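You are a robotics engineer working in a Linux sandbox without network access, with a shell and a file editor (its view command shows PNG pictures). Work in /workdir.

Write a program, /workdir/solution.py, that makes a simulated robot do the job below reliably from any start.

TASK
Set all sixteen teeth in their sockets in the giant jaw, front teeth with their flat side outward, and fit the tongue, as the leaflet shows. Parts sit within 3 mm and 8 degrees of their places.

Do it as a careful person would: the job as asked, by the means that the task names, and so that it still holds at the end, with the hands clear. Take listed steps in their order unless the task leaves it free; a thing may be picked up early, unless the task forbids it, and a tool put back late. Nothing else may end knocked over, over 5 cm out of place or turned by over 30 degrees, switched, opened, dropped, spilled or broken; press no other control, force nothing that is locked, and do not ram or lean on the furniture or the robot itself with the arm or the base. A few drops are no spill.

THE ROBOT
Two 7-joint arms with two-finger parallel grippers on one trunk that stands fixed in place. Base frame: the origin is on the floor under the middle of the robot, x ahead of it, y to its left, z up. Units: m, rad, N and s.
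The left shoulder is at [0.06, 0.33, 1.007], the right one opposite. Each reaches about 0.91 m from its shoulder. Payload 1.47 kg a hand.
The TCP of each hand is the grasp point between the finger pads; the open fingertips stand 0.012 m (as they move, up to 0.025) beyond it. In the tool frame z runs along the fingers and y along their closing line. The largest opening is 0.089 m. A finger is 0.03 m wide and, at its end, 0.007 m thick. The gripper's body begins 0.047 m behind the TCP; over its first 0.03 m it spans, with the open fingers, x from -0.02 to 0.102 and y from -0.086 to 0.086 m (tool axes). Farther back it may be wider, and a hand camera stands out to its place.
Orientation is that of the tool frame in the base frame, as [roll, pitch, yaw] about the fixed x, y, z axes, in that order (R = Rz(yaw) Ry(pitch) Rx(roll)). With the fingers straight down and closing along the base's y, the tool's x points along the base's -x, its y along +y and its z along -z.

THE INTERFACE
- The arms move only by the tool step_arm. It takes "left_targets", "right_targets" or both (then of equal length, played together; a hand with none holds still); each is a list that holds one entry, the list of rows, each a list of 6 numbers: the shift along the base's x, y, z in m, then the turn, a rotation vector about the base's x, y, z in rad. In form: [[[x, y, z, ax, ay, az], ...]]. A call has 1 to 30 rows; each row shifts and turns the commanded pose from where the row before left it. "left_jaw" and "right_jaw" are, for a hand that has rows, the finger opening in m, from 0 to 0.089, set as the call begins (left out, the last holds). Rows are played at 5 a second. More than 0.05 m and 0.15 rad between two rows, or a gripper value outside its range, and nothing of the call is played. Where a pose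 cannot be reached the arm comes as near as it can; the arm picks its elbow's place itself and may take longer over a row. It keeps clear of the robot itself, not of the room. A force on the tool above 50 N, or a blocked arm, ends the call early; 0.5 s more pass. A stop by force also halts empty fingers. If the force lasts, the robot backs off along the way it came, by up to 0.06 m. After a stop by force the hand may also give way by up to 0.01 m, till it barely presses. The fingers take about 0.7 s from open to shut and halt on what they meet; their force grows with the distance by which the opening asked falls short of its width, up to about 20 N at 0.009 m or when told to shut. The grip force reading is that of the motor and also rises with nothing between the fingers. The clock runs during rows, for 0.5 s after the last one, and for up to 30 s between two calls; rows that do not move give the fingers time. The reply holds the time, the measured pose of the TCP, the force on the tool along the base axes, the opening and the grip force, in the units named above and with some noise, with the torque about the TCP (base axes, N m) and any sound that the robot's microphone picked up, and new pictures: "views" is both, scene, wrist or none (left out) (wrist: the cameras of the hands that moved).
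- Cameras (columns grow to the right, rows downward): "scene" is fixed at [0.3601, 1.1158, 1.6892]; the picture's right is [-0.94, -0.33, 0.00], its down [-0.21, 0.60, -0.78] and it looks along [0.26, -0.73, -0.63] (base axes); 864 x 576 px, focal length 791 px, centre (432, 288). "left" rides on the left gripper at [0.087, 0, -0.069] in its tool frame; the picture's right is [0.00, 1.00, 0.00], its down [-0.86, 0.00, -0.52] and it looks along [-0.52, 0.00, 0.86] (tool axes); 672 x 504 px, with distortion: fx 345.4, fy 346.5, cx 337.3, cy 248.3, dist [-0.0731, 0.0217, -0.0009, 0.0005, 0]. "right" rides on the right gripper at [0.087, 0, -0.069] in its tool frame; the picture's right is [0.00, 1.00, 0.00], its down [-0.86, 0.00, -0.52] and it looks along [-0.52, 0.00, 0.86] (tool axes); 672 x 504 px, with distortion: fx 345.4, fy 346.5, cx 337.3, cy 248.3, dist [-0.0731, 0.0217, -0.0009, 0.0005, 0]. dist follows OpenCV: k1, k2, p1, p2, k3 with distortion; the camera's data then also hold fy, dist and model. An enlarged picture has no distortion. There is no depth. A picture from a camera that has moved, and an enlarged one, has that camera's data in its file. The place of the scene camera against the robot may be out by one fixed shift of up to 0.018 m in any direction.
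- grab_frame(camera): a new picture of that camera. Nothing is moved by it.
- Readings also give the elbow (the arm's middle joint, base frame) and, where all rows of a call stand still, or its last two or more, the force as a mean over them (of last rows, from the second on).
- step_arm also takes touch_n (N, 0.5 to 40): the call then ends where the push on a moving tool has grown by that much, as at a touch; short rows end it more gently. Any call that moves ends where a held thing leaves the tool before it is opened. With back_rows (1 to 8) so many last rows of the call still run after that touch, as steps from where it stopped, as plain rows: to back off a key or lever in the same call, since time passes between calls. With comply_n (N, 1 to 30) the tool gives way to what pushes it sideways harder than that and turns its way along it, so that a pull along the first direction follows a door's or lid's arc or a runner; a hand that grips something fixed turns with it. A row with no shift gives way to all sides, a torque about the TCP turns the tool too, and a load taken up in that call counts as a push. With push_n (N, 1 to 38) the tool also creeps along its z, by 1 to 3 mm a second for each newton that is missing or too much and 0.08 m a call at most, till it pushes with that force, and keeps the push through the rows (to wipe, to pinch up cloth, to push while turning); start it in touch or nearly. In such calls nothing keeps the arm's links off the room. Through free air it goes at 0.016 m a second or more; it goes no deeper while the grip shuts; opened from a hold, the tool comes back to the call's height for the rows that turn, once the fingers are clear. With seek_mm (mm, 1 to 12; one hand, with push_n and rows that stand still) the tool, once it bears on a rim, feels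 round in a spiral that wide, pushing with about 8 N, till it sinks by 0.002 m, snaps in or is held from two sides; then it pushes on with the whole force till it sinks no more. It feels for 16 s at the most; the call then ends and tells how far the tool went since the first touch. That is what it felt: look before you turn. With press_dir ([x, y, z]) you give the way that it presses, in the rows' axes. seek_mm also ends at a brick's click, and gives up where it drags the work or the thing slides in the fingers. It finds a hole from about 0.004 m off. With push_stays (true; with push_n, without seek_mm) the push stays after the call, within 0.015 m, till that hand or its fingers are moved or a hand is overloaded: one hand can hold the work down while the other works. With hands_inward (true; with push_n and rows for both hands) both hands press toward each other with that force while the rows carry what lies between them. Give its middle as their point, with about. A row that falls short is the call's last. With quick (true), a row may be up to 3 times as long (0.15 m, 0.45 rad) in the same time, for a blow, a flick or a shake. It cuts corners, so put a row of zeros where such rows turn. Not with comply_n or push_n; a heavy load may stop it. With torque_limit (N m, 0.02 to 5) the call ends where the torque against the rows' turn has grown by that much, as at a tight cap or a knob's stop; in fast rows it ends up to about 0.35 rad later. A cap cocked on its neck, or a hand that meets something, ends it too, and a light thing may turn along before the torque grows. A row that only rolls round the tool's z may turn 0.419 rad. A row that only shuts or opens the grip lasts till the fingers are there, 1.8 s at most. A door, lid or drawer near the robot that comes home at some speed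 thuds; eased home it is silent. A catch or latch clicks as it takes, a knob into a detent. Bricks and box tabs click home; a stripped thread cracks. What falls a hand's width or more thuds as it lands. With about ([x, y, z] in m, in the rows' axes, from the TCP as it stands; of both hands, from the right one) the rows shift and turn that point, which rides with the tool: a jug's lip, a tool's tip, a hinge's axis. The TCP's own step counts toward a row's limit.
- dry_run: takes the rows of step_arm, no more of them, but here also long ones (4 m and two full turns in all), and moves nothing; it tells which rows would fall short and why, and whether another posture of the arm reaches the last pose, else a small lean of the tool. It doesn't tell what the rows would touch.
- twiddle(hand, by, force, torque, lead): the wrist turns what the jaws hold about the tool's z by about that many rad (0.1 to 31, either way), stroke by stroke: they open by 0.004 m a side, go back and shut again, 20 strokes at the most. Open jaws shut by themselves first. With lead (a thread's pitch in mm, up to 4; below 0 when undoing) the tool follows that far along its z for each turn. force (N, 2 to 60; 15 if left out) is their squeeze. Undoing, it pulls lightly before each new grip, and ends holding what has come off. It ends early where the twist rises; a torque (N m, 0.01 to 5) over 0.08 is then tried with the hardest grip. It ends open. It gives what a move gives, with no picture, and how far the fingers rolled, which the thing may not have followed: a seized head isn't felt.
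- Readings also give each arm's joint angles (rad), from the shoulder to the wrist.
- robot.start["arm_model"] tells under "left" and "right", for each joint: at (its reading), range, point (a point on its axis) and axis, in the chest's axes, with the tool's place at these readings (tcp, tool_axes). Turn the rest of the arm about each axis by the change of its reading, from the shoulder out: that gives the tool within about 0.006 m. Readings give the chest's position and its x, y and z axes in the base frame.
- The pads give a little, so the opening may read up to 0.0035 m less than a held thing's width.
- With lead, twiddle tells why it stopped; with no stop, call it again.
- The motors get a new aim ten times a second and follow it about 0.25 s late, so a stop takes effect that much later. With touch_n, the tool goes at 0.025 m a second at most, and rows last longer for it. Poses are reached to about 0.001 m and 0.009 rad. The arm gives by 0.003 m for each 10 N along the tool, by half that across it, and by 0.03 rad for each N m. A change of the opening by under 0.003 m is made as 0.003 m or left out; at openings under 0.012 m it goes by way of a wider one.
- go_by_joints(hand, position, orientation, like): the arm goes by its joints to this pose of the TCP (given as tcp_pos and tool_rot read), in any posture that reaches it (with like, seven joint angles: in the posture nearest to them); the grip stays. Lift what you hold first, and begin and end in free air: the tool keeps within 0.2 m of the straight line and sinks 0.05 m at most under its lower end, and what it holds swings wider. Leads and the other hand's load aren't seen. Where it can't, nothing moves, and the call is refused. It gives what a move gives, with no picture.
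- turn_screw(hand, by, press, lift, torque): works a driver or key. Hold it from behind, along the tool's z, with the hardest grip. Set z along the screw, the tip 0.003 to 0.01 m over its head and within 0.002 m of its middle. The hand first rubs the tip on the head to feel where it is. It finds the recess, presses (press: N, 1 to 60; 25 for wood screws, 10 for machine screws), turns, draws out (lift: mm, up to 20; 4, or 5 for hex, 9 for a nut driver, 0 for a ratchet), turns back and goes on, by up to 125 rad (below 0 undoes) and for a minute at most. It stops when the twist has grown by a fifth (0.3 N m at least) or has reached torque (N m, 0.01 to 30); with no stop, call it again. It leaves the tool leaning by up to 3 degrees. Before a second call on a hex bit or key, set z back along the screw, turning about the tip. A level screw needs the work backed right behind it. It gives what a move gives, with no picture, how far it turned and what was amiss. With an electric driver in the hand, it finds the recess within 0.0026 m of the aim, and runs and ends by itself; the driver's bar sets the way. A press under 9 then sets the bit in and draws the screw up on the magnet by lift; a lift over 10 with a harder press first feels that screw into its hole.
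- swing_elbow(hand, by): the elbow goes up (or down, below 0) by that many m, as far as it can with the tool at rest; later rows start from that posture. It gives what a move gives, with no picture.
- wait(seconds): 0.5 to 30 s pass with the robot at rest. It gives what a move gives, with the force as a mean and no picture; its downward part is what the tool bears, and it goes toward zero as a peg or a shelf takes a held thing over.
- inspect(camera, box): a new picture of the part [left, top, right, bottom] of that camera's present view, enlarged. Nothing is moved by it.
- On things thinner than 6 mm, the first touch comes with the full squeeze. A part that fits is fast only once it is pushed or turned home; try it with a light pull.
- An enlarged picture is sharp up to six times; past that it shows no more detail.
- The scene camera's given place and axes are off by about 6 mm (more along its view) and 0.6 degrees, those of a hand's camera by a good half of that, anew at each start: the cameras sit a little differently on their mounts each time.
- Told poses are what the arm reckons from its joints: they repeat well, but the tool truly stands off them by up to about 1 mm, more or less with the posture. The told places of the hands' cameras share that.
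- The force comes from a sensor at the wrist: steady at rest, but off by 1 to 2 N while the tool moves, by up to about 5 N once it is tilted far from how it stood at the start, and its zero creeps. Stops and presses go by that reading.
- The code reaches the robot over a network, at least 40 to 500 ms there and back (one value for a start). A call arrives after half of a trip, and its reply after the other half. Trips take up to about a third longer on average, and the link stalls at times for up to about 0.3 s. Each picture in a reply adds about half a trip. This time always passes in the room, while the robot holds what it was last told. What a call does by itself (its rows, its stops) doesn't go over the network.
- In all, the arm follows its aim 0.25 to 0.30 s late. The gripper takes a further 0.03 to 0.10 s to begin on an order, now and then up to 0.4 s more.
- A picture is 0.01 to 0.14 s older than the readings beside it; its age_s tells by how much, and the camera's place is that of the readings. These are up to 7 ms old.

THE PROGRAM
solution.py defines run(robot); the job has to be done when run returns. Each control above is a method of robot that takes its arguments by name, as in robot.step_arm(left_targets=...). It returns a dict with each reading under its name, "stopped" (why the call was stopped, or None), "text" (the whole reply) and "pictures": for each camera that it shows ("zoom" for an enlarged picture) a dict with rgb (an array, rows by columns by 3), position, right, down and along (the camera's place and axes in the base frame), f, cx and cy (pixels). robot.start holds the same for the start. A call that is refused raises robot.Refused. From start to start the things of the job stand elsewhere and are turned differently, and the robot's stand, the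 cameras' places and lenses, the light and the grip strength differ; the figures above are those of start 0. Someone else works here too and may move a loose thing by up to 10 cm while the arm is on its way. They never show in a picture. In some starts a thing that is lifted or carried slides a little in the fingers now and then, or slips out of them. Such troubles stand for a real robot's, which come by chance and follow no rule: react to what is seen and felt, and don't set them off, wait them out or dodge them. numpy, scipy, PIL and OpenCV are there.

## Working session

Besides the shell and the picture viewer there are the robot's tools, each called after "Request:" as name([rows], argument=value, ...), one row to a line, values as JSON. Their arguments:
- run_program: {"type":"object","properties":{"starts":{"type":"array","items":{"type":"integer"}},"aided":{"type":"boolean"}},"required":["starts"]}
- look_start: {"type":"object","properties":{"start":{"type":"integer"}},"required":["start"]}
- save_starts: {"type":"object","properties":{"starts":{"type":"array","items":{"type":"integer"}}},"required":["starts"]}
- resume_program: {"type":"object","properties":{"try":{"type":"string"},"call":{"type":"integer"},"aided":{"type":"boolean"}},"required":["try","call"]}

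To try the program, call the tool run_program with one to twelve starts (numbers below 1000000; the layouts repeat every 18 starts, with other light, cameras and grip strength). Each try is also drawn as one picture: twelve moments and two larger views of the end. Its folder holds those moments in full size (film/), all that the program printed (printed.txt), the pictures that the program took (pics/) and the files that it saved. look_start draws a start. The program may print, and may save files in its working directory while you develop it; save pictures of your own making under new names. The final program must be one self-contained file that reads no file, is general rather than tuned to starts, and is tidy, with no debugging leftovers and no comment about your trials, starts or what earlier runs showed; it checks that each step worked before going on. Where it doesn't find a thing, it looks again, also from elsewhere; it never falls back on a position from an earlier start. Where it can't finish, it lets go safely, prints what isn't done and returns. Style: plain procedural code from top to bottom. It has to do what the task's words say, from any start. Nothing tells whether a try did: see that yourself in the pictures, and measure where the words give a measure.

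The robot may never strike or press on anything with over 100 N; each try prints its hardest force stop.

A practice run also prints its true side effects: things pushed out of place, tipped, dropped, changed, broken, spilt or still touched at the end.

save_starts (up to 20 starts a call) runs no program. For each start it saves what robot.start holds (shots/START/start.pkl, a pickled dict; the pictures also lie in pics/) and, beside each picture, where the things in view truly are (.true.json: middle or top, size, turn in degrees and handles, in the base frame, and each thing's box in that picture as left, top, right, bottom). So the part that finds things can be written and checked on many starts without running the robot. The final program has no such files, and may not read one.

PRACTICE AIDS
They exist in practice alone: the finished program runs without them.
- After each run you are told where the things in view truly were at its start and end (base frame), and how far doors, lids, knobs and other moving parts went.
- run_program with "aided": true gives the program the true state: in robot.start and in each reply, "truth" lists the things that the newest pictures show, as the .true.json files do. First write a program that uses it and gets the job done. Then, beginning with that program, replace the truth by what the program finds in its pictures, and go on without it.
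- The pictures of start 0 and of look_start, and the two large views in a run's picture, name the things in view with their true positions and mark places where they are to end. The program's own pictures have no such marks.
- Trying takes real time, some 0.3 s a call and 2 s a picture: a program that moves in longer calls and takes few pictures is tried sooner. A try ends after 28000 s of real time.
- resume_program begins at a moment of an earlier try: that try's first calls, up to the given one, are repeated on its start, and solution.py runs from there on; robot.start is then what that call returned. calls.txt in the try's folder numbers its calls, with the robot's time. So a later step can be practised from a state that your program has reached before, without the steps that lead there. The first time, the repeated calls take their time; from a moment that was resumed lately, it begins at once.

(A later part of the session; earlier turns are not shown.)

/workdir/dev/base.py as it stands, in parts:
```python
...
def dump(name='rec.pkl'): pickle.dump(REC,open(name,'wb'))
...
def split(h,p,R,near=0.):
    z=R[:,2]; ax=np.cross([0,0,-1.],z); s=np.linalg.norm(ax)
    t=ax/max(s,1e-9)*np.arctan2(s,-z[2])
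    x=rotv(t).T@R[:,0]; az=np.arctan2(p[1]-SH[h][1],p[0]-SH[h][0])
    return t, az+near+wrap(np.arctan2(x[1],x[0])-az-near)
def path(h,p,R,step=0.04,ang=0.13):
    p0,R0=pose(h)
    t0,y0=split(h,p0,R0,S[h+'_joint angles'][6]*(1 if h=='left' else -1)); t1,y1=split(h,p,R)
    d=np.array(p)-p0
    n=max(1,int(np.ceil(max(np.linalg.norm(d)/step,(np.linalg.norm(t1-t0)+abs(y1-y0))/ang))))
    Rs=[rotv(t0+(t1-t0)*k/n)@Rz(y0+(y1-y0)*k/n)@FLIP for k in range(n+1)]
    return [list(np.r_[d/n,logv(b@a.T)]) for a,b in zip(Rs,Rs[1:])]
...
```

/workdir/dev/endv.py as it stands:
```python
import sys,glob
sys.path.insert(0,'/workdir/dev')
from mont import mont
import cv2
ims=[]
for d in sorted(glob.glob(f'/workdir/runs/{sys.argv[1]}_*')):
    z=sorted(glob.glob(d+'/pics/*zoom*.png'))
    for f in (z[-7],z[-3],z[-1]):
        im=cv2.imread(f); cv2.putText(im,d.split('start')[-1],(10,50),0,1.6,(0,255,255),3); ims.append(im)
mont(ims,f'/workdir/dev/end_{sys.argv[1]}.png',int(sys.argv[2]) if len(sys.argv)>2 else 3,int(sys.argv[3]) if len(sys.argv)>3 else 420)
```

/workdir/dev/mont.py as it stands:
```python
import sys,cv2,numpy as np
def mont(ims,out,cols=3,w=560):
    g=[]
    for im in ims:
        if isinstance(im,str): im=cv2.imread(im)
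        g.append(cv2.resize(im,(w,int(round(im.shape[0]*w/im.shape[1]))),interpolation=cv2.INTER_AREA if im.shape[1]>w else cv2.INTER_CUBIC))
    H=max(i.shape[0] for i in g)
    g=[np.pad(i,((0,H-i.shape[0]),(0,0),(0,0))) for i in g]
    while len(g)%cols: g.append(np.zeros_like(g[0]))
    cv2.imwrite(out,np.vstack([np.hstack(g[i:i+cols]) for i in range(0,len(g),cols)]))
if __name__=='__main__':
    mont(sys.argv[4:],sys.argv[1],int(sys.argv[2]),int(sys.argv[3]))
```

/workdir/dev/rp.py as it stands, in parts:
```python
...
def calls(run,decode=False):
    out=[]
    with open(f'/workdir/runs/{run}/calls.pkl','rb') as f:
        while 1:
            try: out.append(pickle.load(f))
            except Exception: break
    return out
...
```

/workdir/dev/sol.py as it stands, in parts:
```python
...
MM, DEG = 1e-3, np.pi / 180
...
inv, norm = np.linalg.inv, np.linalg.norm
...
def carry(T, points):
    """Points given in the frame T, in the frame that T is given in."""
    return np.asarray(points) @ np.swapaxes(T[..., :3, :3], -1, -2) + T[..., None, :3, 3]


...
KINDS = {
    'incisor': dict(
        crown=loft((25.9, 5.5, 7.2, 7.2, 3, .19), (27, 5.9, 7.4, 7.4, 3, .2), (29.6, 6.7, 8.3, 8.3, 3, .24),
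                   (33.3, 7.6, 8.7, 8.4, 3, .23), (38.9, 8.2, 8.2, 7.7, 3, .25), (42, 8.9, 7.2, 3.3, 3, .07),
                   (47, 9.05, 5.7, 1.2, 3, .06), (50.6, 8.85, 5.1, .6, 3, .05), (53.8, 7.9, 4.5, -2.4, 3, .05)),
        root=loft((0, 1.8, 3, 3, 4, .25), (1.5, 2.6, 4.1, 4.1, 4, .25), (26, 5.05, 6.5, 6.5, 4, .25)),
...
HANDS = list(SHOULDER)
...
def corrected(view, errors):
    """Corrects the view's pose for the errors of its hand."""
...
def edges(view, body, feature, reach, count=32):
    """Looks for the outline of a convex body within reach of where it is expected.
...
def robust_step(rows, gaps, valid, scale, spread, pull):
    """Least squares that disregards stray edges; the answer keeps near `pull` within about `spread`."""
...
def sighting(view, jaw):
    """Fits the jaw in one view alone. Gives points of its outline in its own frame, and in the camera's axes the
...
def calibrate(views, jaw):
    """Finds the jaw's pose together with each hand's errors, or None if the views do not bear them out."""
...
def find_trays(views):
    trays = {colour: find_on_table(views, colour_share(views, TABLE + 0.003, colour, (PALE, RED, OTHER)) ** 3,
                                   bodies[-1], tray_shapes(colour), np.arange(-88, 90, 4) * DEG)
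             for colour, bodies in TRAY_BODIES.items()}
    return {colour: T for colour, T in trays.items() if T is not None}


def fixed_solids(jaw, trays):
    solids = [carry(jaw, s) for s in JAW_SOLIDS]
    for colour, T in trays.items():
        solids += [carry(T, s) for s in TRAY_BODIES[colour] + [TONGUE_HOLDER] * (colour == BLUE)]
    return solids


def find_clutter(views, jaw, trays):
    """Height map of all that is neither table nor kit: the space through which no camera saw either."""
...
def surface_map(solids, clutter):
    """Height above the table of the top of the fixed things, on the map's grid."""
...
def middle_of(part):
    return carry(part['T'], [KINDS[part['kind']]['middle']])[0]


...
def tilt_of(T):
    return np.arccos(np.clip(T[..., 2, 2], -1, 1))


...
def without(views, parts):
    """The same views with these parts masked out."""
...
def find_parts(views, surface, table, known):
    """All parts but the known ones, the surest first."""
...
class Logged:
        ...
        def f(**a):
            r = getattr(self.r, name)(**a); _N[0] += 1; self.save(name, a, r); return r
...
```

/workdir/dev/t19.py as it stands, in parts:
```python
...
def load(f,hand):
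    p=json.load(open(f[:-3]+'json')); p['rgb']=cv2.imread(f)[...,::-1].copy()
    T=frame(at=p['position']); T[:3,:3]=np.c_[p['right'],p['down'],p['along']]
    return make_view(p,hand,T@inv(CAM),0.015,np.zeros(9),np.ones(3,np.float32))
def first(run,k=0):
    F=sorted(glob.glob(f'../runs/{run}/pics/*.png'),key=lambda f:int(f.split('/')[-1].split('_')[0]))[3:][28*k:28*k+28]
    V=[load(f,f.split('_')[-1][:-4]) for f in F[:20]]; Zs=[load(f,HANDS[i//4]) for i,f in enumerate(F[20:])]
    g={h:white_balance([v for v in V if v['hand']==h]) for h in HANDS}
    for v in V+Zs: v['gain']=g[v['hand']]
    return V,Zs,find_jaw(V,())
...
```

Request:
run_program(starts=[117,118,119,120,121,122])

```text
start 117: the program ran to its end; ended at 658 s after 475 calls; force stops 0; side effects: none; picture: runs/030_start117/film.png
truly, at the start (base frame, m): giant jaw middle [0.706, 0.019, 0.762], turned -87.0 degrees; incisor tooth middle [0.783, 0.376, 0.772], turned -28.0 degrees; incisor tooth middle [0.741, 0.383, 0.772], turned 136.0 degrees; incisor tooth middle [0.69, -0.263, 0.772], turned -86.0 degrees; incisor tooth middle [0.742, -0.15, 0.772], turned -86.0 degrees; canine tooth middle [0.704, 0.367, 0.774], turned -90.0 degrees; canine tooth middle [0.693, -0.318, 0.774], turned -86.0 degrees; premolar tooth middle [0.644, 0.257, 0.77], turned -90.0 degrees; premolar tooth middle [0.704, 0.202, 0.77], turned -90.0 degrees; premolar tooth middle [0.682, -0.154, 0.77], turned -86.0 degrees; premolar tooth middle [0.746, -0.205, 0.77], turned -86.0 degrees; molar tooth middle [0.644, 0.367, 0.769], turned -90.0 degrees; molar tooth middle [0.644, 0.202, 0.769], turned -90.0 degrees; molar tooth middle [0.704, 0.312, 0.769], turned -90.0 degrees; molar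 tooth middle [0.686, -0.209, 0.769], turned -86.0 degrees; molar tooth middle [0.75, -0.259, 0.769], turned -86.0 degrees
truly, at the end (base frame, m): giant jaw middle [0.706, 0.019, 0.762], turned -87.0 degrees; incisor tooth middle [0.635, -0.01, 0.786], turned -50.0 degrees; incisor tooth middle [0.624, 0.024, 0.786], turned -100.0 degrees; incisor tooth middle [0.625, 0.006, 0.786], turned -73.0 degrees; incisor tooth middle [0.631, 0.041, 0.786], turned -123.0 degrees; canine tooth middle [0.646, 0.056, 0.789], turned -139.0 degrees; canine tooth middle [0.649, -0.024, 0.789], turned -35.0 degrees; premolar tooth middle [0.664, 0.07, 0.784], turned 31.0 degrees; premolar tooth middle [0.685, 0.08, 0.784], turned 24.0 degrees; premolar tooth middle [0.67, -0.035, 0.784], turned 156.0 degrees; premolar tooth middle [0.692, -0.044, 0.784], turned 163.0 degrees; molar tooth middle [0.747, 0.098, 0.783], turned -169.0 degrees; molar tooth middle [0.713, 0.091, 0.783], turned 17.0 degrees; molar tooth middle [0.782, 0.104, 0.783], turned 6.0 degrees; molar tooth middle [0.721, -0.051, 0.783], turned 169.0 degrees; molar tooth middle [0.756, -0.056, 0.783], turned 175.0 degrees
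All sixteen teeth and the tongue are in place.

start 118: the program ran to its end; ended at 1085 s after 687 calls; force stops 0; side effects: none; picture: runs/030_start118/film.png
truly, at the start (base frame, m): giant jaw middle [0.727, 0.125, 0.762], turned -89.0 degrees; incisor tooth middle [0.644, 0.413, 0.772], turned -90.0 degrees; incisor tooth middle [0.704, 0.358, 0.772], turned -90.0 degrees; incisor tooth middle [0.591, -0.157, 0.748], turned -103.0 degrees; incisor tooth middle [0.72, -0.042, 0.772], turned -90.0 degrees; canine tooth middle [0.704, 0.468, 0.774], turned -90.0 degrees; canine tooth middle [0.66, -0.207, 0.774], turned -90.0 degrees; premolar tooth middle [0.604, 0.403, 0.765], turned -8.0 degrees; premolar tooth middle [0.704, 0.303, 0.77], turned -90.0 degrees; premolar tooth middle [0.66, -0.042, 0.77], turned -90.0 degrees; premolar tooth middle [0.72, -0.097, 0.77], turned -90.0 degrees; molar tooth middle [0.859, 0.448, 0.752], turned -51.0 degrees; molar tooth middle [0.644, 0.303, 0.769], turned -90.0 degrees; molar tooth middle [0.747, 0.479, 0.769], turned 88.0 degrees; molar tooth middle [0.66, -0.097, 0.769], turned -90.0 degrees; molar tooth middle [0.72, -0.152, 0.769], turned -90.0 degrees
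truly, at the end (base frame, m): giant jaw middle [0.727, 0.125, 0.762], turned -89.0 degrees; incisor tooth middle [0.646, 0.114, 0.786], turned -75.0 degrees; incisor tooth middle [0.654, 0.098, 0.786], turned -52.0 degrees; incisor tooth middle [0.654, 0.149, 0.786], turned -128.0 degrees; incisor tooth middle [0.646, 0.132, 0.786], turned -103.0 degrees; canine tooth middle [0.669, 0.084, 0.789], turned -38.0 degrees; canine tooth middle [0.668, 0.164, 0.789], turned -141.0 degrees; premolar tooth middle [0.687, 0.176, 0.784], turned 27.0 degrees; premolar tooth middle [0.709, 0.187, 0.784], turned 21.0 degrees; premolar tooth middle [0.689, 0.072, 0.784], turned -27.0 degrees; premolar tooth middle [0.71, 0.062, 0.784], turned 160.0 degrees; molar tooth middle [0.806, 0.206, 0.783], turned -177.0 degrees; molar tooth middle [0.737, 0.196, 0.783], turned 15.0 degrees; molar tooth middle [0.772, 0.202, 0.783], turned 8.0 degrees; molar tooth middle [0.739, 0.054, 0.783], turned -13.0 degrees; molar tooth middle [0.774, 0.048, 0.783], turned 173.0 degrees
All sixteen teeth and the tongue are in place.

start 119: the program ran to its end; ended at 875 s after 496 calls; force stops 0; side effects: none; picture: runs/030_start119/film.png
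truly, at the start (base frame, m): giant jaw middle [0.74, 0.13, 0.762], turned -90.0 degrees; incisor tooth middle [0.644, 0.413, 0.772], turned -90.0 degrees; incisor tooth middle [0.704, 0.358, 0.772], turned -90.0 degrees; incisor tooth middle [0.759, -0.091, 0.767], turned -27.0 degrees; incisor tooth middle [0.72, -0.042, 0.772], turned -90.0 degrees; canine tooth middle [0.704, 0.468, 0.774], turned -90.0 degrees; canine tooth middle [0.66, -0.207, 0.774], turned -90.0 degrees; premolar tooth middle [0.644, 0.357, 0.77], turned -90.0 degrees; premolar tooth middle [0.704, 0.303, 0.77], turned -90.0 degrees; premolar tooth middle [0.66, -0.043, 0.77], turned -90.0 degrees; premolar tooth middle [0.72, -0.098, 0.77], turned -90.0 degrees; molar tooth middle [0.644, 0.468, 0.769], turned -90.0 degrees; molar tooth middle [0.644, 0.303, 0.769], turned -90.0 degrees; molar tooth middle [0.759, 0.463, 0.769], turned 14.0 degrees; molar tooth middle [0.66, -0.097, 0.769], turned -90.0 degrees; molar tooth middle [0.72, -0.152, 0.769], turned -90.0 degrees
truly, at the end (base frame, m): giant jaw middle [0.74, 0.13, 0.762], turned -90.0 degrees; incisor tooth middle [0.659, 0.121, 0.786], turned -76.0 degrees; incisor tooth middle [0.668, 0.105, 0.786], turned -53.0 degrees; incisor tooth middle [0.667, 0.155, 0.786], turned -127.0 degrees; incisor tooth middle [0.659, 0.139, 0.786], turned -104.0 degrees; canine tooth middle [0.682, 0.09, 0.789], turned -37.0 degrees; canine tooth middle [0.682, 0.17, 0.789], turned -144.0 degrees; premolar tooth middle [0.701, 0.182, 0.784], turned -152.0 degrees; premolar tooth middle [0.723, 0.192, 0.784], turned 21.0 degrees; premolar tooth middle [0.701, 0.078, 0.784], turned -28.0 degrees; premolar tooth middle [0.723, 0.068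, 0.784], turned 159.0 degrees; molar tooth middle [0.786, 0.208, 0.783], turned -172.0 degrees; molar tooth middle [0.751, 0.201, 0.783], turned 14.0 degrees; molar tooth middle [0.821, 0.05, 0.783], turned -2.0 degrees; molar tooth middle [0.751, 0.059, 0.783], turned -14.0 degrees; molar tooth middle [0.786, 0.053, 0.783], turned 172.0 degrees
All sixteen teeth and the tongue are in place.

start 120: the program ran to its end; ended at 919 s after 624 calls; force stops 0; side effects: none; picture: runs/030_start120/film.png
truly, at the start (base frame, m): giant jaw middle [0.74, 0.13, 0.762], turned -90.0 degrees; incisor tooth middle [0.815, 0.484, 0.767], turned -175.0 degrees; incisor tooth middle [0.704, 0.358, 0.772], turned -90.0 degrees; incisor tooth middle [0.66, -0.173, 0.772], turned -90.0 degrees; incisor tooth middle [0.622, -0.044, 0.767], turned -4.0 degrees; canine tooth middle [0.704, 0.468, 0.774], turned -90.0 degrees; canine tooth middle [0.66, -0.228, 0.774], turned -90.0 degrees; premolar tooth middle [0.644, 0.357, 0.77], turned -90.0 degrees; premolar tooth middle [0.704, 0.303, 0.77], turned -90.0 degrees; premolar tooth middle [0.685, -0.01, 0.765], turned -87.0 degrees; premolar tooth middle [0.769, -0.07, 0.748], turned -55.0 degrees; molar tooth middle [0.644, 0.468, 0.769], turned -90.0 degrees; molar tooth middle [0.644, 0.303, 0.769], turned -90.0 degrees; molar tooth middle [0.704, 0.413, 0.769], turned -90.0 degrees; molar tooth middle [0.66, -0.118, 0.769], turned -90.0 degrees; molar tooth middle [0.72, -0.173, 0.769], turned -90.0 degrees
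truly, at the end (base frame, m): giant jaw middle [0.74, 0.13, 0.762], turned -90.0 degrees; incisor tooth middle [0.667, 0.105, 0.786], turned -54.0 degrees; incisor tooth middle [0.667, 0.155, 0.786], turned -125.0 degrees; incisor tooth middle [0.659, 0.139, 0.786], turned -104.0 degrees; incisor tooth middle [0.659, 0.121, 0.786], turned -76.0 degrees; canine tooth middle [0.682, 0.09, 0.789], turned -38.0 degrees; canine tooth middle [0.682, 0.17, 0.789], turned -142.0 degrees; premolar tooth middle [0.701, 0.182, 0.784], turned -154.0 degrees; premolar tooth middle [0.723, 0.192, 0.784], turned 20.0 degrees; premolar tooth middle [0.702, 0.078, 0.784], turned -28.0 degrees; premolar tooth middle [0.723, 0.068, 0.784], turned -21.0 degrees; molar tooth middle [0.786, 0.207, 0.783], turned -172.0 degrees; molar tooth middle [0.751, 0.201, 0.783], turned 14.0 degrees; molar tooth middle [0.821, 0.211, 0.783], turned -178.0 degrees; molar tooth middle [0.751, 0.06, 0.783], turned -14.0 degrees; molar tooth middle [0.785, 0.053, 0.783], turned 172.0 degrees
All sixteen teeth and the tongue are in place.

start 121: the program ran to its end; ended at 785 s after 529 calls; force stops 0; side effects: none; picture: runs/030_start121/film.png
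truly, at the start (base frame, m): giant jaw middle [0.74, 0.13, 0.762], turned -90.0 degrees; incisor tooth middle [0.644, 0.413, 0.772], turned -90.0 degrees; incisor tooth middle [0.759, 0.474, 0.772], turned -99.0 degrees; incisor tooth middle [0.758, -0.046, 0.767], turned 177.0 degrees; incisor tooth middle [0.623, -0.016, 0.767], turned 171.0 degrees; canine tooth middle [0.704, 0.468, 0.774], turned -90.0 degrees; canine tooth middle [0.66, -0.207, 0.774], turned -90.0 degrees; premolar tooth middle [0.644, 0.357, 0.77], turned -90.0 degrees; premolar tooth middle [0.704, 0.303, 0.77], turned -90.0 degrees; premolar tooth middle [0.597, -0.075, 0.748], turned -3.0 degrees; premolar tooth middle [0.72, -0.098, 0.77], turned -90.0 degrees; molar tooth middle [0.644, 0.468, 0.769], turned -90.0 degrees; molar tooth middle [0.644, 0.303, 0.769], turned -90.0 degrees; molar tooth middle [0.704, 0.413, 0.769], turned -90.0 degrees; molar tooth middle [0.66, -0.098, 0.769], turned -90.0 degrees; molar tooth middle [0.72, -0.153, 0.769], turned -90.0 degrees
truly, at the end (base frame, m): giant jaw middle [0.74, 0.13, 0.762], turned -90.0 degrees; incisor tooth middle [0.667, 0.155, 0.786], turned -127.0 degrees; incisor tooth middle [0.667, 0.104, 0.786], turned -53.0 degrees; incisor tooth middle [0.659, 0.121, 0.786], turned -76.0 degrees; incisor tooth middle [0.659, 0.14, 0.786], turned -104.0 degrees; canine tooth middle [0.682, 0.09, 0.789], turned -38.0 degrees; canine tooth middle [0.682, 0.17, 0.789], turned -142.0 degrees; premolar tooth middle [0.701, 0.182, 0.784], turned -153.0 degrees; premolar tooth middle [0.702, 0.078, 0.784], turned -28.0 degrees; premolar tooth middle [0.722, 0.192, 0.784], turned 21.0 degrees; premolar tooth middle [0.723, 0.068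, 0.784], turned 160.0 degrees; molar tooth middle [0.751, 0.201, 0.783], turned -166.0 degrees; molar tooth middle [0.786, 0.208, 0.783], turned 8.0 degrees; molar tooth middle [0.82, 0.211, 0.783], turned -177.0 degrees; molar tooth middle [0.751, 0.059, 0.783], turned -14.0 degrees; molar tooth middle [0.786, 0.052, 0.783], turned 172.0 degrees
All sixteen teeth and the tongue are in place.

start 122: the program ran to its end; ended at 1028 s after 805 calls; force stops 0; side effects: none; picture: runs/030_start122/film.png
truly, at the start (base frame, m): giant jaw middle [0.703, 0.021, 0.762], turned -89.0 degrees; incisor tooth middle [0.757, 0.373, 0.772], turned -179.0 degrees; incisor tooth middle [0.69, 0.251, 0.772], turned -93.0 degrees; incisor tooth middle [0.757, -0.204, 0.767], turned 96.0 degrees; incisor tooth middle [0.72, -0.142, 0.772], turned -90.0 degrees; canine tooth middle [0.816, 0.359, 0.769], turned -175.0 degrees; canine tooth middle [0.66, -0.307, 0.774], turned -90.0 degrees; premolar tooth middle [0.63, 0.254, 0.77], turned -93.0 degrees; premolar tooth middle [0.687, 0.196, 0.77], turned -93.0 degrees; premolar tooth middle [0.66, -0.143, 0.77], turned -90.0 degrees; premolar tooth middle [0.72, -0.198, 0.77], turned -90.0 degrees; molar tooth middle [0.635, 0.364, 0.769], turned -93.0 degrees; molar tooth middle [0.627, 0.199, 0.769], turned -93.0 degrees; molar tooth middle [0.692, 0.306, 0.769], turned -93.0 degrees; molar tooth middle [0.66, -0.197, 0.769], turned -90.0 degrees; molar tooth middle [0.72, -0.252, 0.769], turned -90.0 degrees
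truly, at the end (base frame, m): giant jaw middle [0.703, 0.021, 0.762], turned -89.0 degrees; incisor tooth middle [0.622, 0.028, 0.786], turned -104.0 degrees; incisor tooth middle [0.622, 0.01, 0.786], turned -75.0 degrees; incisor tooth middle [0.629, 0.045, 0.786], turned -126.0 degrees; incisor tooth middle [0.631, -0.006, 0.786], turned -52.0 degrees; canine tooth middle [0.644, 0.06, 0.789], turned -141.0 degrees; canine tooth middle [0.646, -0.021, 0.789], turned -36.0 degrees; premolar tooth middle [0.663, 0.072, 0.784], turned 29.0 degrees; premolar tooth middle [0.684, 0.082, 0.784], turned 22.0 degrees; premolar tooth middle [0.666, -0.033, 0.784], turned 154.0 degrees; premolar tooth middle [0.687, -0.041, 0.784], turned 161.0 degrees; molar tooth middle [0.747, 0.099, 0.783], turned -171.0 degrees; molar tooth middle [0.712, 0.092, 0.783], turned 15.0 degrees; molar tooth middle [0.781, 0.103, 0.783], turned 4.0 degrees; molar tooth middle [0.715, -0.049, 0.783], turned 167.0 degrees; molar tooth middle [0.751, -0.056, 0.783], turned 174.0 degrees
All sixteen teeth and the tongue are in place.
```

```bash
cd /workdir; python dev/endv.py 030 6 220; python - <<'E'
import glob,re
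for d in sorted(glob.glob('runs/027_*')+glob.glob('runs/028_*')+glob.glob('runs/030_*')):
    L=[l.split() for l in open(d+'/calls.txt')]
    s=''.join({'step_arm':'s','go_by_joints':'J','inspect':'i','grab_frame':'g'}.get(l[3],'?') for l in L)
    sw=[m.start() for m in re.finditer('(sgg){10}',s)]
    print(d[-3:],len(s),'places',s.count('gis'),[(k,L[k][1],s[max(0,k-22):k]) for k in sw[1:4]],len(sw)-1)
E
cmp solution.py runs/030_start122/solution.py && echo same; grep -n "open(\|pickle\|DBG\|truth" solution.py
```

```text
105 494 places 18 [] 0
106 473 places 17 [] 0
107 500 places 17 [] 0
108 579 places 18 [(427, '649.6', 'sisiJJsissssgissssiJsJ')] 1
109 765 places 18 [(284, '487.5', 'gissssisJsisisiJsssJsJ'), (336, '569.9', 'JJsisisiJsisisiJsssJsJ'), (389, '656.4', 'JsisisiJsisisiJssssJsJ')] 5
110 531 places 19 [] 0
111 1046 places 19 [(347, '509.3', 'ssssisJsisisiJsisssJsJ'), (554, '813.2', 'sssisJsisisiJsissssJsJ'), (621, '895.4', 'JsisisiJsisisiJssssJsJ')] 9
112 578 places 20 [] 0
113 474 places 17 [] 0
114 475 places 17 [] 0
115 668 places 19 [(491, '767.6', 'sssisJsisisiJsissssJsJ'), (544, '844.6', 'JsisisiJsisisiJssssJsJ')] 2
116 496 places 18 [] 0
117 475 places 17 [] 0
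118 687 places 19 [(461, '755.5', 'isisiJsissssgissssiJsJ'), (508, '813.9', 'ggsggJJsisisiJsisisiJJ')] 2
119 496 places 18 [] 0
120 624 places 20 [(307, '454.9', 'ssssisJJsisisiJsssssJJ')] 1
121 529 places 19 [] 0
122 805 places 17 [] 0
same
```

View /workdir/dev/end_030.png

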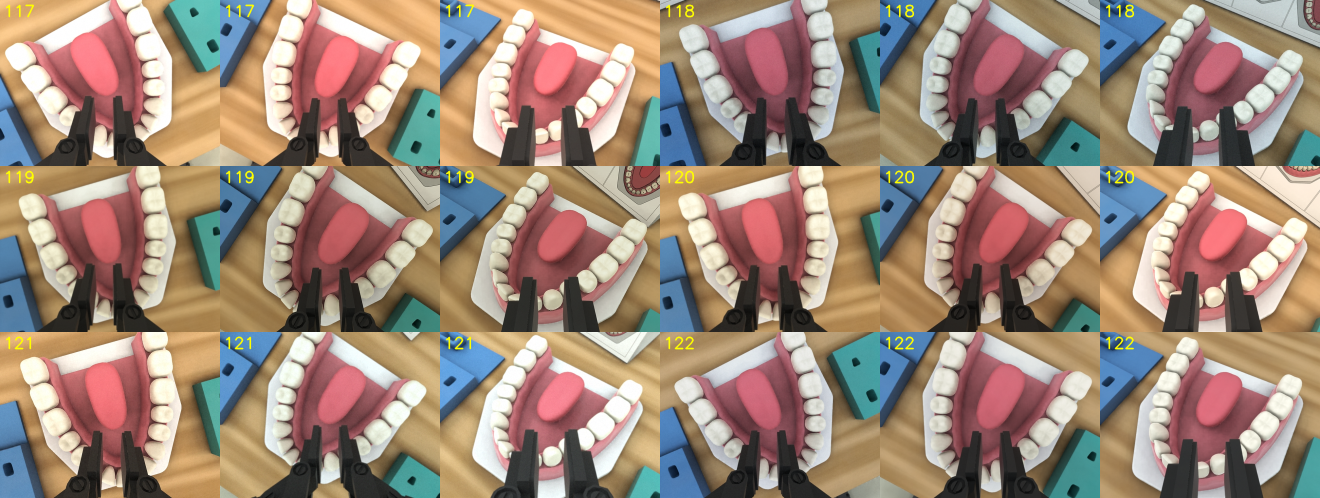

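```bash
cd /workdir; python - <<'E'
import glob,re,sys,cv2
sys.path.insert(0,'dev')
from mont import mont
def pat(d):
    L=[l.split() for l in open(d+'/calls.txt')]
    return ''.join({'step_arm':'s','go_by_joints':'J','inspect':'i','grab_frame':'g'}.get(l[3],'?') for l in L)
for d in ('runs/030_start122','runs/027_start109'):
    s=pat(d); print(d); print(re.sub('(sgg){10}',' SWEEP ',s).replace('sisisi','L').replace('sissssgissss','P'))
def pics(d,ks):
    s=pat(d); F=sorted(glob.glob(d+'/pics/*.png'),key=lambda f:int(f.split('/')[-1].split('_')[0]))[3:]
    idx=[i for i,c in enumerate(s) if c in 'ig']; out=[]
    for k,off in ks:
        j=max(n for n,i in enumerate(idx) if i<k)+off
        im=cv2.imread(F[j]); cv2.putText(im,f'{d[-3:]}:{idx[j]+1}',(10,50),0,1.5,(0,255,255),3); out.append(im)
    return out
ims=pics('runs/028_start115',[(491,-2),(491,0),(544,-4),(544,-1)])+pics('runs/028_start111',[(347,-2),(347,0),(347,21),(347,24)])+pics('runs/027_start109',[(284,-1),(336,-1),(389,-1),(389,22)])+pics('runs/030_start120',[(307,-1),(307,22)])+pics('runs/030_start118',[(508,-4),(508,-1)])
mont(ims,'dev/ev.png',4,320)
E
```

```text
runs/030_start122
JJ SWEEP JJsiJsisJsiJsiJJsiJsisJsiJsiJJLJLJJLJLJLJLJJLJLJLJLJJLJLJJLJLJLJLJLJLJJLJLJJLJLJLJLJJLJLJLJLJLJLJJLJLJPisJJLJLJPisJJLJPisJJLJLJPisJLJLJPisJJLJLJPisJLJLJPisJJLJLJPisJJLJLJPisJJLJLJPisJJLJLJPisJLJLJPisJJLJLJPisJJLJLJPisJJLJLJPisJLJLJPisJJLJLJPisJsiJsisJsiJsiJJsiJsisJsiJsiJ
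runs/027_start109
JJ SWEEP JJsiJsisJsiJsiJJsiJsisJsiJsiJJLJJLJJPisJLJPisJLJPisJLJPisJJLJJPisJLJPisJLJPisJLJPisJLJPisJLJsssJsJ SWEEP JJLJLJsssJsJ SWEEP JJLJLJssssJsJ SWEEP JJLJLJJsssssJJ SWEEP JJLJLJssssJsJ SWEEP JJLJLJPsJLJPisJLJPisJLJPisJJLJJPisJLJPisJJLJJPisJJLJJPisJLJPisJsiJsisJsiJsiJJsiJsisJsiJsiJ
```

View /workdir/dev/ev.png

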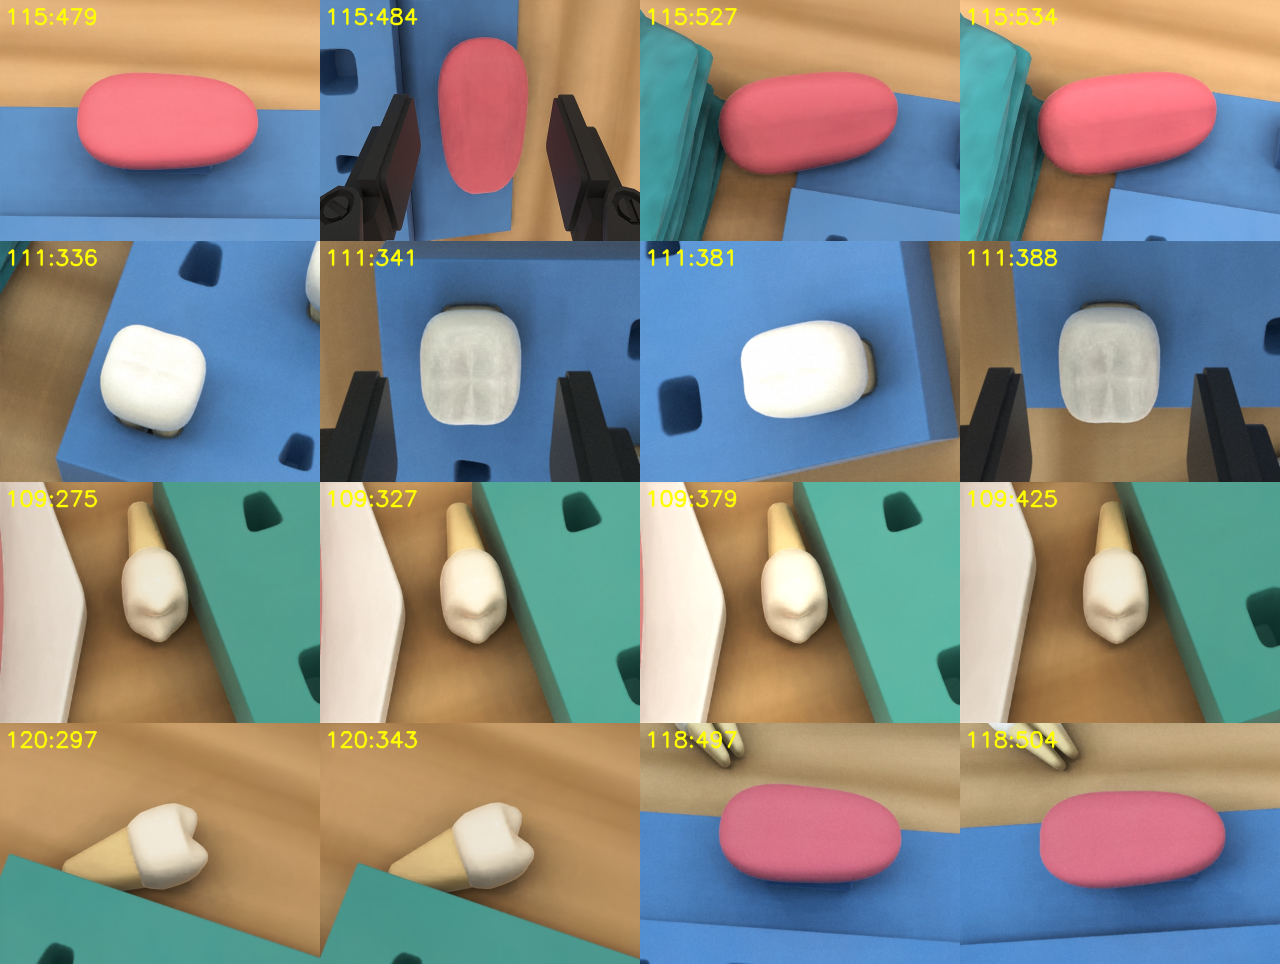

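```bash
cd /workdir/dev; cat > t28.py <<'E'
from t19 import *
from mont import mont
np.set_printoptions(precision=1,linewidth=220)
for run in sys.argv[1:]:
    V,Zs,jaw=first(run); jaw,errors=calibrate(Zs,jaw)
    for v in V: corrected(v,errors[v['hand']])
    job=SimpleNamespace(jaw=jaw,failures=[],stale=False,now={'time':0})
    job.trays=find_trays(V); job.clutter,job.table=find_clutter(V,jaw,job.trays); job.surface=surface_map(fixed_solids(jaw,job.trays),job.clutter)
    job.parts=[]
    for _ in range(2):
        if sum(p['score']>0.6 for p in job.parts)<17: job.parts+=find_parts(without(V,job.parts),job.surface,job.table,job.parts)
    print(run,jaw[:3,3]*1e3,errors['left']/np.repeat([DEG,MM,MM],3),errors['right']/np.repeat([DEG,MM,MM],3))
    print(' '.join('%s%.0f(%d)'%(p['kind'][0],100*p['score'],p['T'][1,3]*100) for p in job.parts),flush=True)
E
python t28.py 030_start122 030_start121 030_start118; cd ../runs/030_start122/pics; python /workdir/dev/mont.py /workdir/dev/ev.png 4 330 $(ls *.png | sort -n | sed -n '8,9p;25p;29p;33,35p;60p;135,138p'); ls ../../030_start118/film
```

```text
030_start122 [702.7  22.  740. ] [-0.2  0.2 -0.3  1.6 -0.9 -7.7 -0.3  1.2  0.4] [-0.3  0.2 -0.1 -1.7 -0.9  5.7  0.3 -1.2 -0.2]
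m71(-19) m69(19) p65(25) i65(-20) p64(-14) m61(30) c59(-30) i59(25) m58(36) c57(36) t55(27) i55(-14) m54(-25) i54(37) m54(-30) p53(-19) p46(19)
030_start121 [739.2 131.3 740.1] [ 0.1  0.2 -0.2 -1.5  0.1  3.2 -1.1  0.2 -0.1] [-0.4  0.1  0.4 -0.3  3.8 -9.   1.1 -0.2 -0.4]
p97(35) c87(-20) i86(-4) i86(47) m85(30) m85(46) p85(30) p84(-7) p83(-9) m82(41) m82(-9) i82(41) i82(-1) c79(46) m78(-15) m75(-20) t71(38)
030_start118 [725.6 124.9 740. ] [-0.2  0.4  0.1 -5.7  1.7  5.3  0.2 -0.   0.9] [-0.   0.2 -0.1  2.1  0.3  1.8 -0.2  0.  -0.2]
i80(-16) c79(-20) p77(30) p75(40) m73(-15) p73(-4) p73(-9) m72(30) m72(-20) m71(47) i71(35) i70(-4) m69(-9) c68(46) i66(41) t62(38)
00_0s.png
01_36s.png
02_70s.png
03_133s.png
04_184s.png
05_259s.png
06_360s.png
07_499s.png
08_656s.png
09_813s.png
10_954s.png
11_1085s.png
```

View /workdir/dev/ev.png

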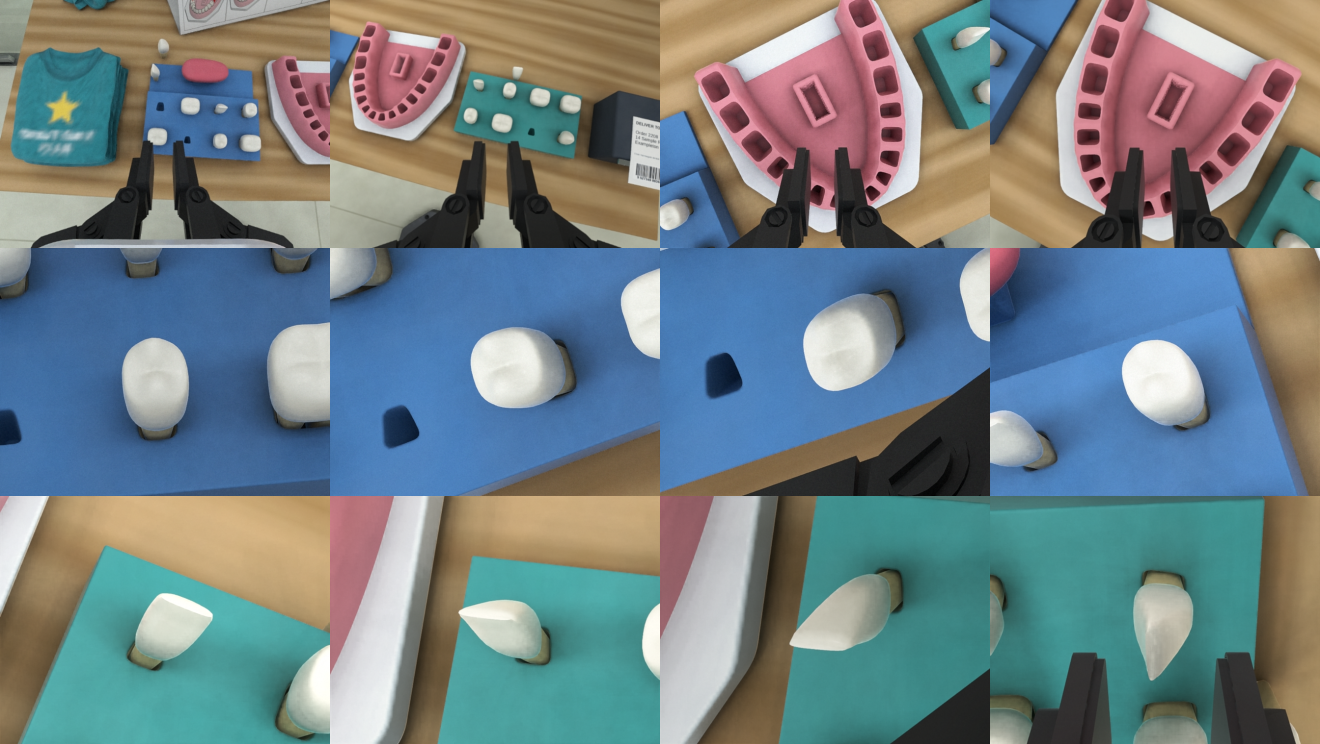

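View /workdir/runs/030_start118/film.png

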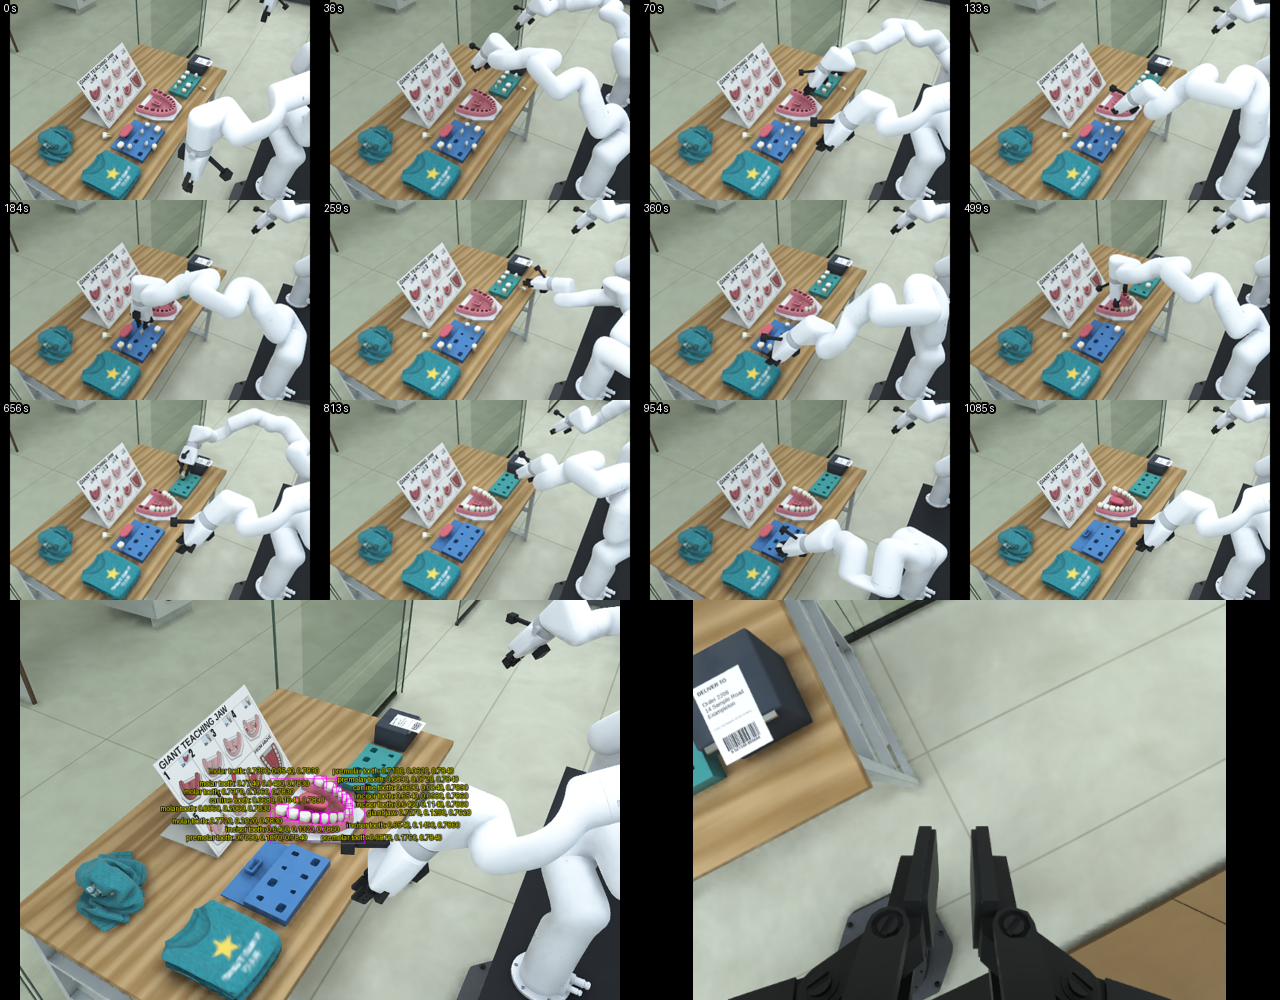

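```bash
cd /workdir/dev; cat > t29.py <<'E'
from t19 import *
np.set_printoptions(precision=1,linewidth=220)
import pickle
for d in sorted(sum((glob.glob(f'../runs/{a}*') for a in sys.argv[1:]),[])):
    run=d.split('/')[-1]
    V,Zs,jaw=first(run); jaw,errors=calibrate(Zs,jaw)
    for v in V: corrected(v,errors[v['hand']])
    job=SimpleNamespace(jaw=jaw); job.trays=find_trays(V); job.clutter,job.table=find_clutter(V,jaw,job.trays); job.surface=surface_map(fixed_solids(jaw,job.trays),job.clutter)
    P=find_parts(V,job.surface,job.table,[])
    pickle.dump((V,Zs,jaw,errors,P,job),open(f'/tmp/st_{run}.pkl','wb'))
    ages=[json.load(open(f)).get('age_s',0) for f in sorted(glob.glob(d+'/pics/0[0-4]*.json'))]
    L=[float(l.split()[1]) for l in open(d+'/calls.txt')]
    up=[p for p in P if p['kind']!='tongue' and tilt_of(p['T'])<5*DEG and abs(p['T'][2,3]-.745)<.004]
    print(run,'age %.2f lat %.2f'%(np.mean(ages),np.median(np.diff(L)[2:31:3])),'n',len(P),'median score L %.2f R %.2f'%tuple(np.median([p['score'] for p in P if (p['T'][1,3]>jaw[1,3])==s]) for s in (1,0)),
      'z L %.1f R %.1f'%tuple(np.median([p['T'][2,3]*1e3-745 for p in up if (p['T'][1,3]>jaw[1,3])==s]) for s in (1,0)),'along %.1f %.1f'%tuple(errors[h][5]*1e3 for h in HANDS),flush=True)
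E
export OMP_NUM_THREADS=1 OPENBLAS_NUM_THREADS=1; (timeout 560 python t29.py 027 026 > o1.txt 2>&1 &); timeout 560 python t29.py 030 028 > o2.txt 2>&1; sleep 5; cat o1.txt o2.txt
```

```text
026_start100 age 0.12 lat 0.25 n 16 median score L 0.90 R 0.88 z L 0.3 R 0.3 along 1.3 3.2
026_start101 age 0.12 lat 0.10 n 17 median score L 0.80 R 0.83 z L 0.7 R 0.1 along -1.0 5.7
026_start102 age 0.03 lat 0.20 n 17 median score L 0.75 R 0.75 z L 0.5 R 0.5 along 0.2 -0.7
026_start103 age 0.03 lat 0.10 n 17 median score L 0.94 R 0.88 z L 0.4 R 0.3 along 0.0 1.5
026_start104 age 0.04 lat 0.10 n 18 median score L 0.79 R 0.72 z L 0.1 R -0.3 along 4.5 -2.8
026_start105 age 0.04 lat 0.20 n 17 median score L 0.81 R 0.81 z L 0.3 R 0.3 along 3.5 6.6
027_start105 age 0.04 lat 0.20 n 17 median score L 0.84 R 0.88 z L 0.5 R 0.3 along 3.1 6.5
027_start106 age 0.04 lat 0.20 n 17 median score L 0.81 R 0.91 z L 0.5 R 0.5 along 1.2 -0.3
027_start107 age 0.03 lat 0.30 n 17 median score L 0.97 R 0.95 z L 0.3 R 0.2 along -1.0 6.1
027_start108 age 0.04 lat 0.20 n 16 median score L 0.90 R 0.95 z L 0.4 R 0.3 along -4.3 -1.2
027_start109 age 0.03 lat 0.35 n 17 median score L 0.92 R 0.89 z L 0.5 R -0.0 along -1.0 -6.2
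027_start110 age 0.03 lat 0.30 n 18 median score L 0.95 R 0.97 z L 0.2 R 0.3 along 2.6 1.0
028_start111 age 0.04 lat 0.20 n 17 median score L 0.88 R 0.91 z L 0.3 R 0.3 along 0.0 1.1
028_start112 age 0.03 lat 0.10 n 17 median score L 1.00 R 0.94 z L -0.0 R 0.2 along -2.1 -5.5
028_start113 age 0.04 lat 0.40 n 17 median score L 0.84 R 0.91 z L -0.0 R 0.3 along -1.9 -3.9
028_start114 age 0.03 lat 0.10 n 17 median score L 0.84 R 0.79 z L -0.1 R 0.1 along -0.9 -4.0
028_start115 age 0.03 lat 0.20 n 17 median score L 0.94 R 0.90 z L -0.3 R 0.2 along 2.9 2.0
028_start116 age 0.03 lat 0.10 n 17 median score L 0.81 R 0.91 z L 0.6 R 0.1 along -5.7 1.6
030_start117 age 0.03 lat 0.10 n 18 median score L 0.95 R 0.88 z L -0.1 R 0.3 along 0.4 -6.9
030_start118 age 0.04 lat 0.30 n 16 median score L 0.71 R 0.73 z L -0.1 R 0.4 along 5.3 1.8
030_start119 age 0.03 lat 0.40 n 17 median score L 0.83 R 0.85 z L 0.6 R 0.5 along -3.0 1.1
030_start120 age 0.03 lat 0.20 n 17 median score L 0.81 R 0.89 z L 0.3 R 0.3 along 0.3 -2.6
030_start121 age 0.04 lat 0.20 n 17 median score L 0.85 R 0.83 z L 0.3 R 0.3 along 3.2 -9.0
030_start122 age 0.03 lat 0.10 n 17 median score L 0.58 R 0.57 z L -1.1 R -0.5 along -7.7 5.7
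```

```bash
cd /workdir/dev; cat > t30.py <<'E'
from t19 import *
import pickle
from mont import mont
np.set_printoptions(precision=1,linewidth=220,suppress=True)
for run in sys.argv[1:]:
    V,Zs,jaw,errors,P,job=pickle.load(open(f'/tmp/st_{run}.pkl','rb'))
    print(run)
    up=[p for p in P if p['kind']!='tongue' and tilt_of(p['T'])<8*DEG]
    for k,v in enumerate(V):
        # per-view image shift that the teeth ask for, and mean outward gap
        f=np.vstack([np.zeros((0,8))]+[edges(v,carry(p['T'],KINDS[p['kind']]['crown']),whiteness,2.5*MM) for p in up if norm(middle_of(p)-v['T'][:3,3])<0.45]); f=f[f[:,7]>0]
        if len(f)<60: continue
        A=np.c_[f[:,3:6]@v['T'][:3,:2],np.ones(len(f))]; s=robust_step(A,f[:,6],1,MM,np.ones(3),np.zeros(3))
        print('  ',k,v['hand'][0],len(f),s*1e3,'%.2f'%(np.median(abs(f[:,6]-A@s))*1e3),end=';')
    print()
    for v in Zs:
        pts,n=sighting(v,jaw); f=np.c_[carry(jaw,pts),n@v['T'][:3,:3].T]; g=((v['T'][:3,3]-f[:,:3])*f[:,3:]).sum(1); print('%d:%.2f'%(len(g),g.std()*1e3 if len(g) else 0),end=' ')
    print()
E
python t30.py 030_start122 030_start118 027_start107
```

```text
030_start122
   0 l 273 [-0.6  0.1  0.2] 0.43;   1 r 82 [0.6 1.8 0.1] 0.41;   2 l 209 [-0.7 -0.7  0.1] 0.52;   3 r 224 [-0.6  1.4  0.1] 0.50;   4 l 215 [ 0.1 -1.5  0.1] 0.79;   5 r 224 [-0.3  0.1  0.2] 0.56;   6 l 170 [ 0.5 -2.   0.1] 0.51;   7 r 273 [ 0.1 -0.2  0.2] 0.76;   9 r 213 [-0.1 -0.1  0.2] 0.38;   11 r 203 [1.1 0.6 0.1] 0.62;   12 l 88 [ 1.4 -0.9 -0. ] 0.71;   15 r 81 [1.1 0.7 0.3] 0.34;   16 l 63 [0.6 0.4 0.1] 0.48;   17 r 136 [1.5 1.2 0.1] 0.33;   18 l 144 [ 0.6 -0.3  0.1] 0.39;   19 r 75 [1.6 1.3 0.1] 0.28;
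235:0.28 247:0.30 258:0.33 243:0.30 228:0.50 251:0.40 248:0.54 246:0.62 
030_start118
   0 l 262 [-0.6  0.2  0.2] 0.29;   2 l 298 [-0.2 -0.4  0.3] 0.34;   3 r 155 [-0.1  1.1  0.1] 0.22;   4 l 210 [-0.2 -0.5  0.2] 0.38;   5 r 224 [-0.5  0.3  0.2] 0.24;   6 l 224 [ 0.1 -1.4  0.2] 0.51;   7 r 224 [-0.2 -0.3  0.2] 0.21;   8 l 99 [ 0.8 -1.6  0.2] 0.27;   9 r 298 [-0.  -0.1  0.1] 0.42;   11 r 78 [0.8 0.4 0.2] 0.23;   14 l 81 [0.6 0.1 0.3] 0.18;   15 r 155 [1.  0.6 0.3] 0.29;   16 l 119 [ 1.2 -0.1  0.3] 0.46;   17 r 128 [0.7 1.1 0.2] 0.26;   18 l 175 [ 0.7 -0.7  0.2] 0.31;
230:0.31 244:0.31 244:0.26 247:0.36 221:0.29 241:0.28 257:0.28 250:0.31 
027_start107
   0 l 335 [0.2 0.3 0.1] 0.21;   1 r 104 [-0.2 -0.1  0.1] 0.15;   2 l 220 [0.1 0.  0.1] 0.11;   3 r 256 [-0.1  0.1  0.1] 0.12;   4 l 224 [-0.2  0.1  0.1] 0.13;   5 r 256 [ 0.1 -0.   0.1] 0.11;   6 l 153 [0.1 0.2 0.2] 0.16;   7 r 328 [ 0.2 -0.1  0.1] 0.15;   9 r 237 [ 0.2 -0.1  0.2] 0.15;   11 r 169 [ 0.2 -0.   0.1] 0.16;   13 r 79 [ 0.  -0.3  0.1] 0.15;   14 l 63 [0.1 0.3 0.1] 0.16;   15 r 84 [ 0.1 -0.4  0.3] 0.11;   17 r 123 [ 0.  -0.2  0.2] 0.15;   18 l 99 [-0.4  0.   0.1] 0.13;   19 r 92 [ 0.  -0.1  0.2] 0.14;
224:0.30 250:0.29 253:0.29 236:0.27 225:0.30 247:0.34 257:0.31 243:0.28 
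```

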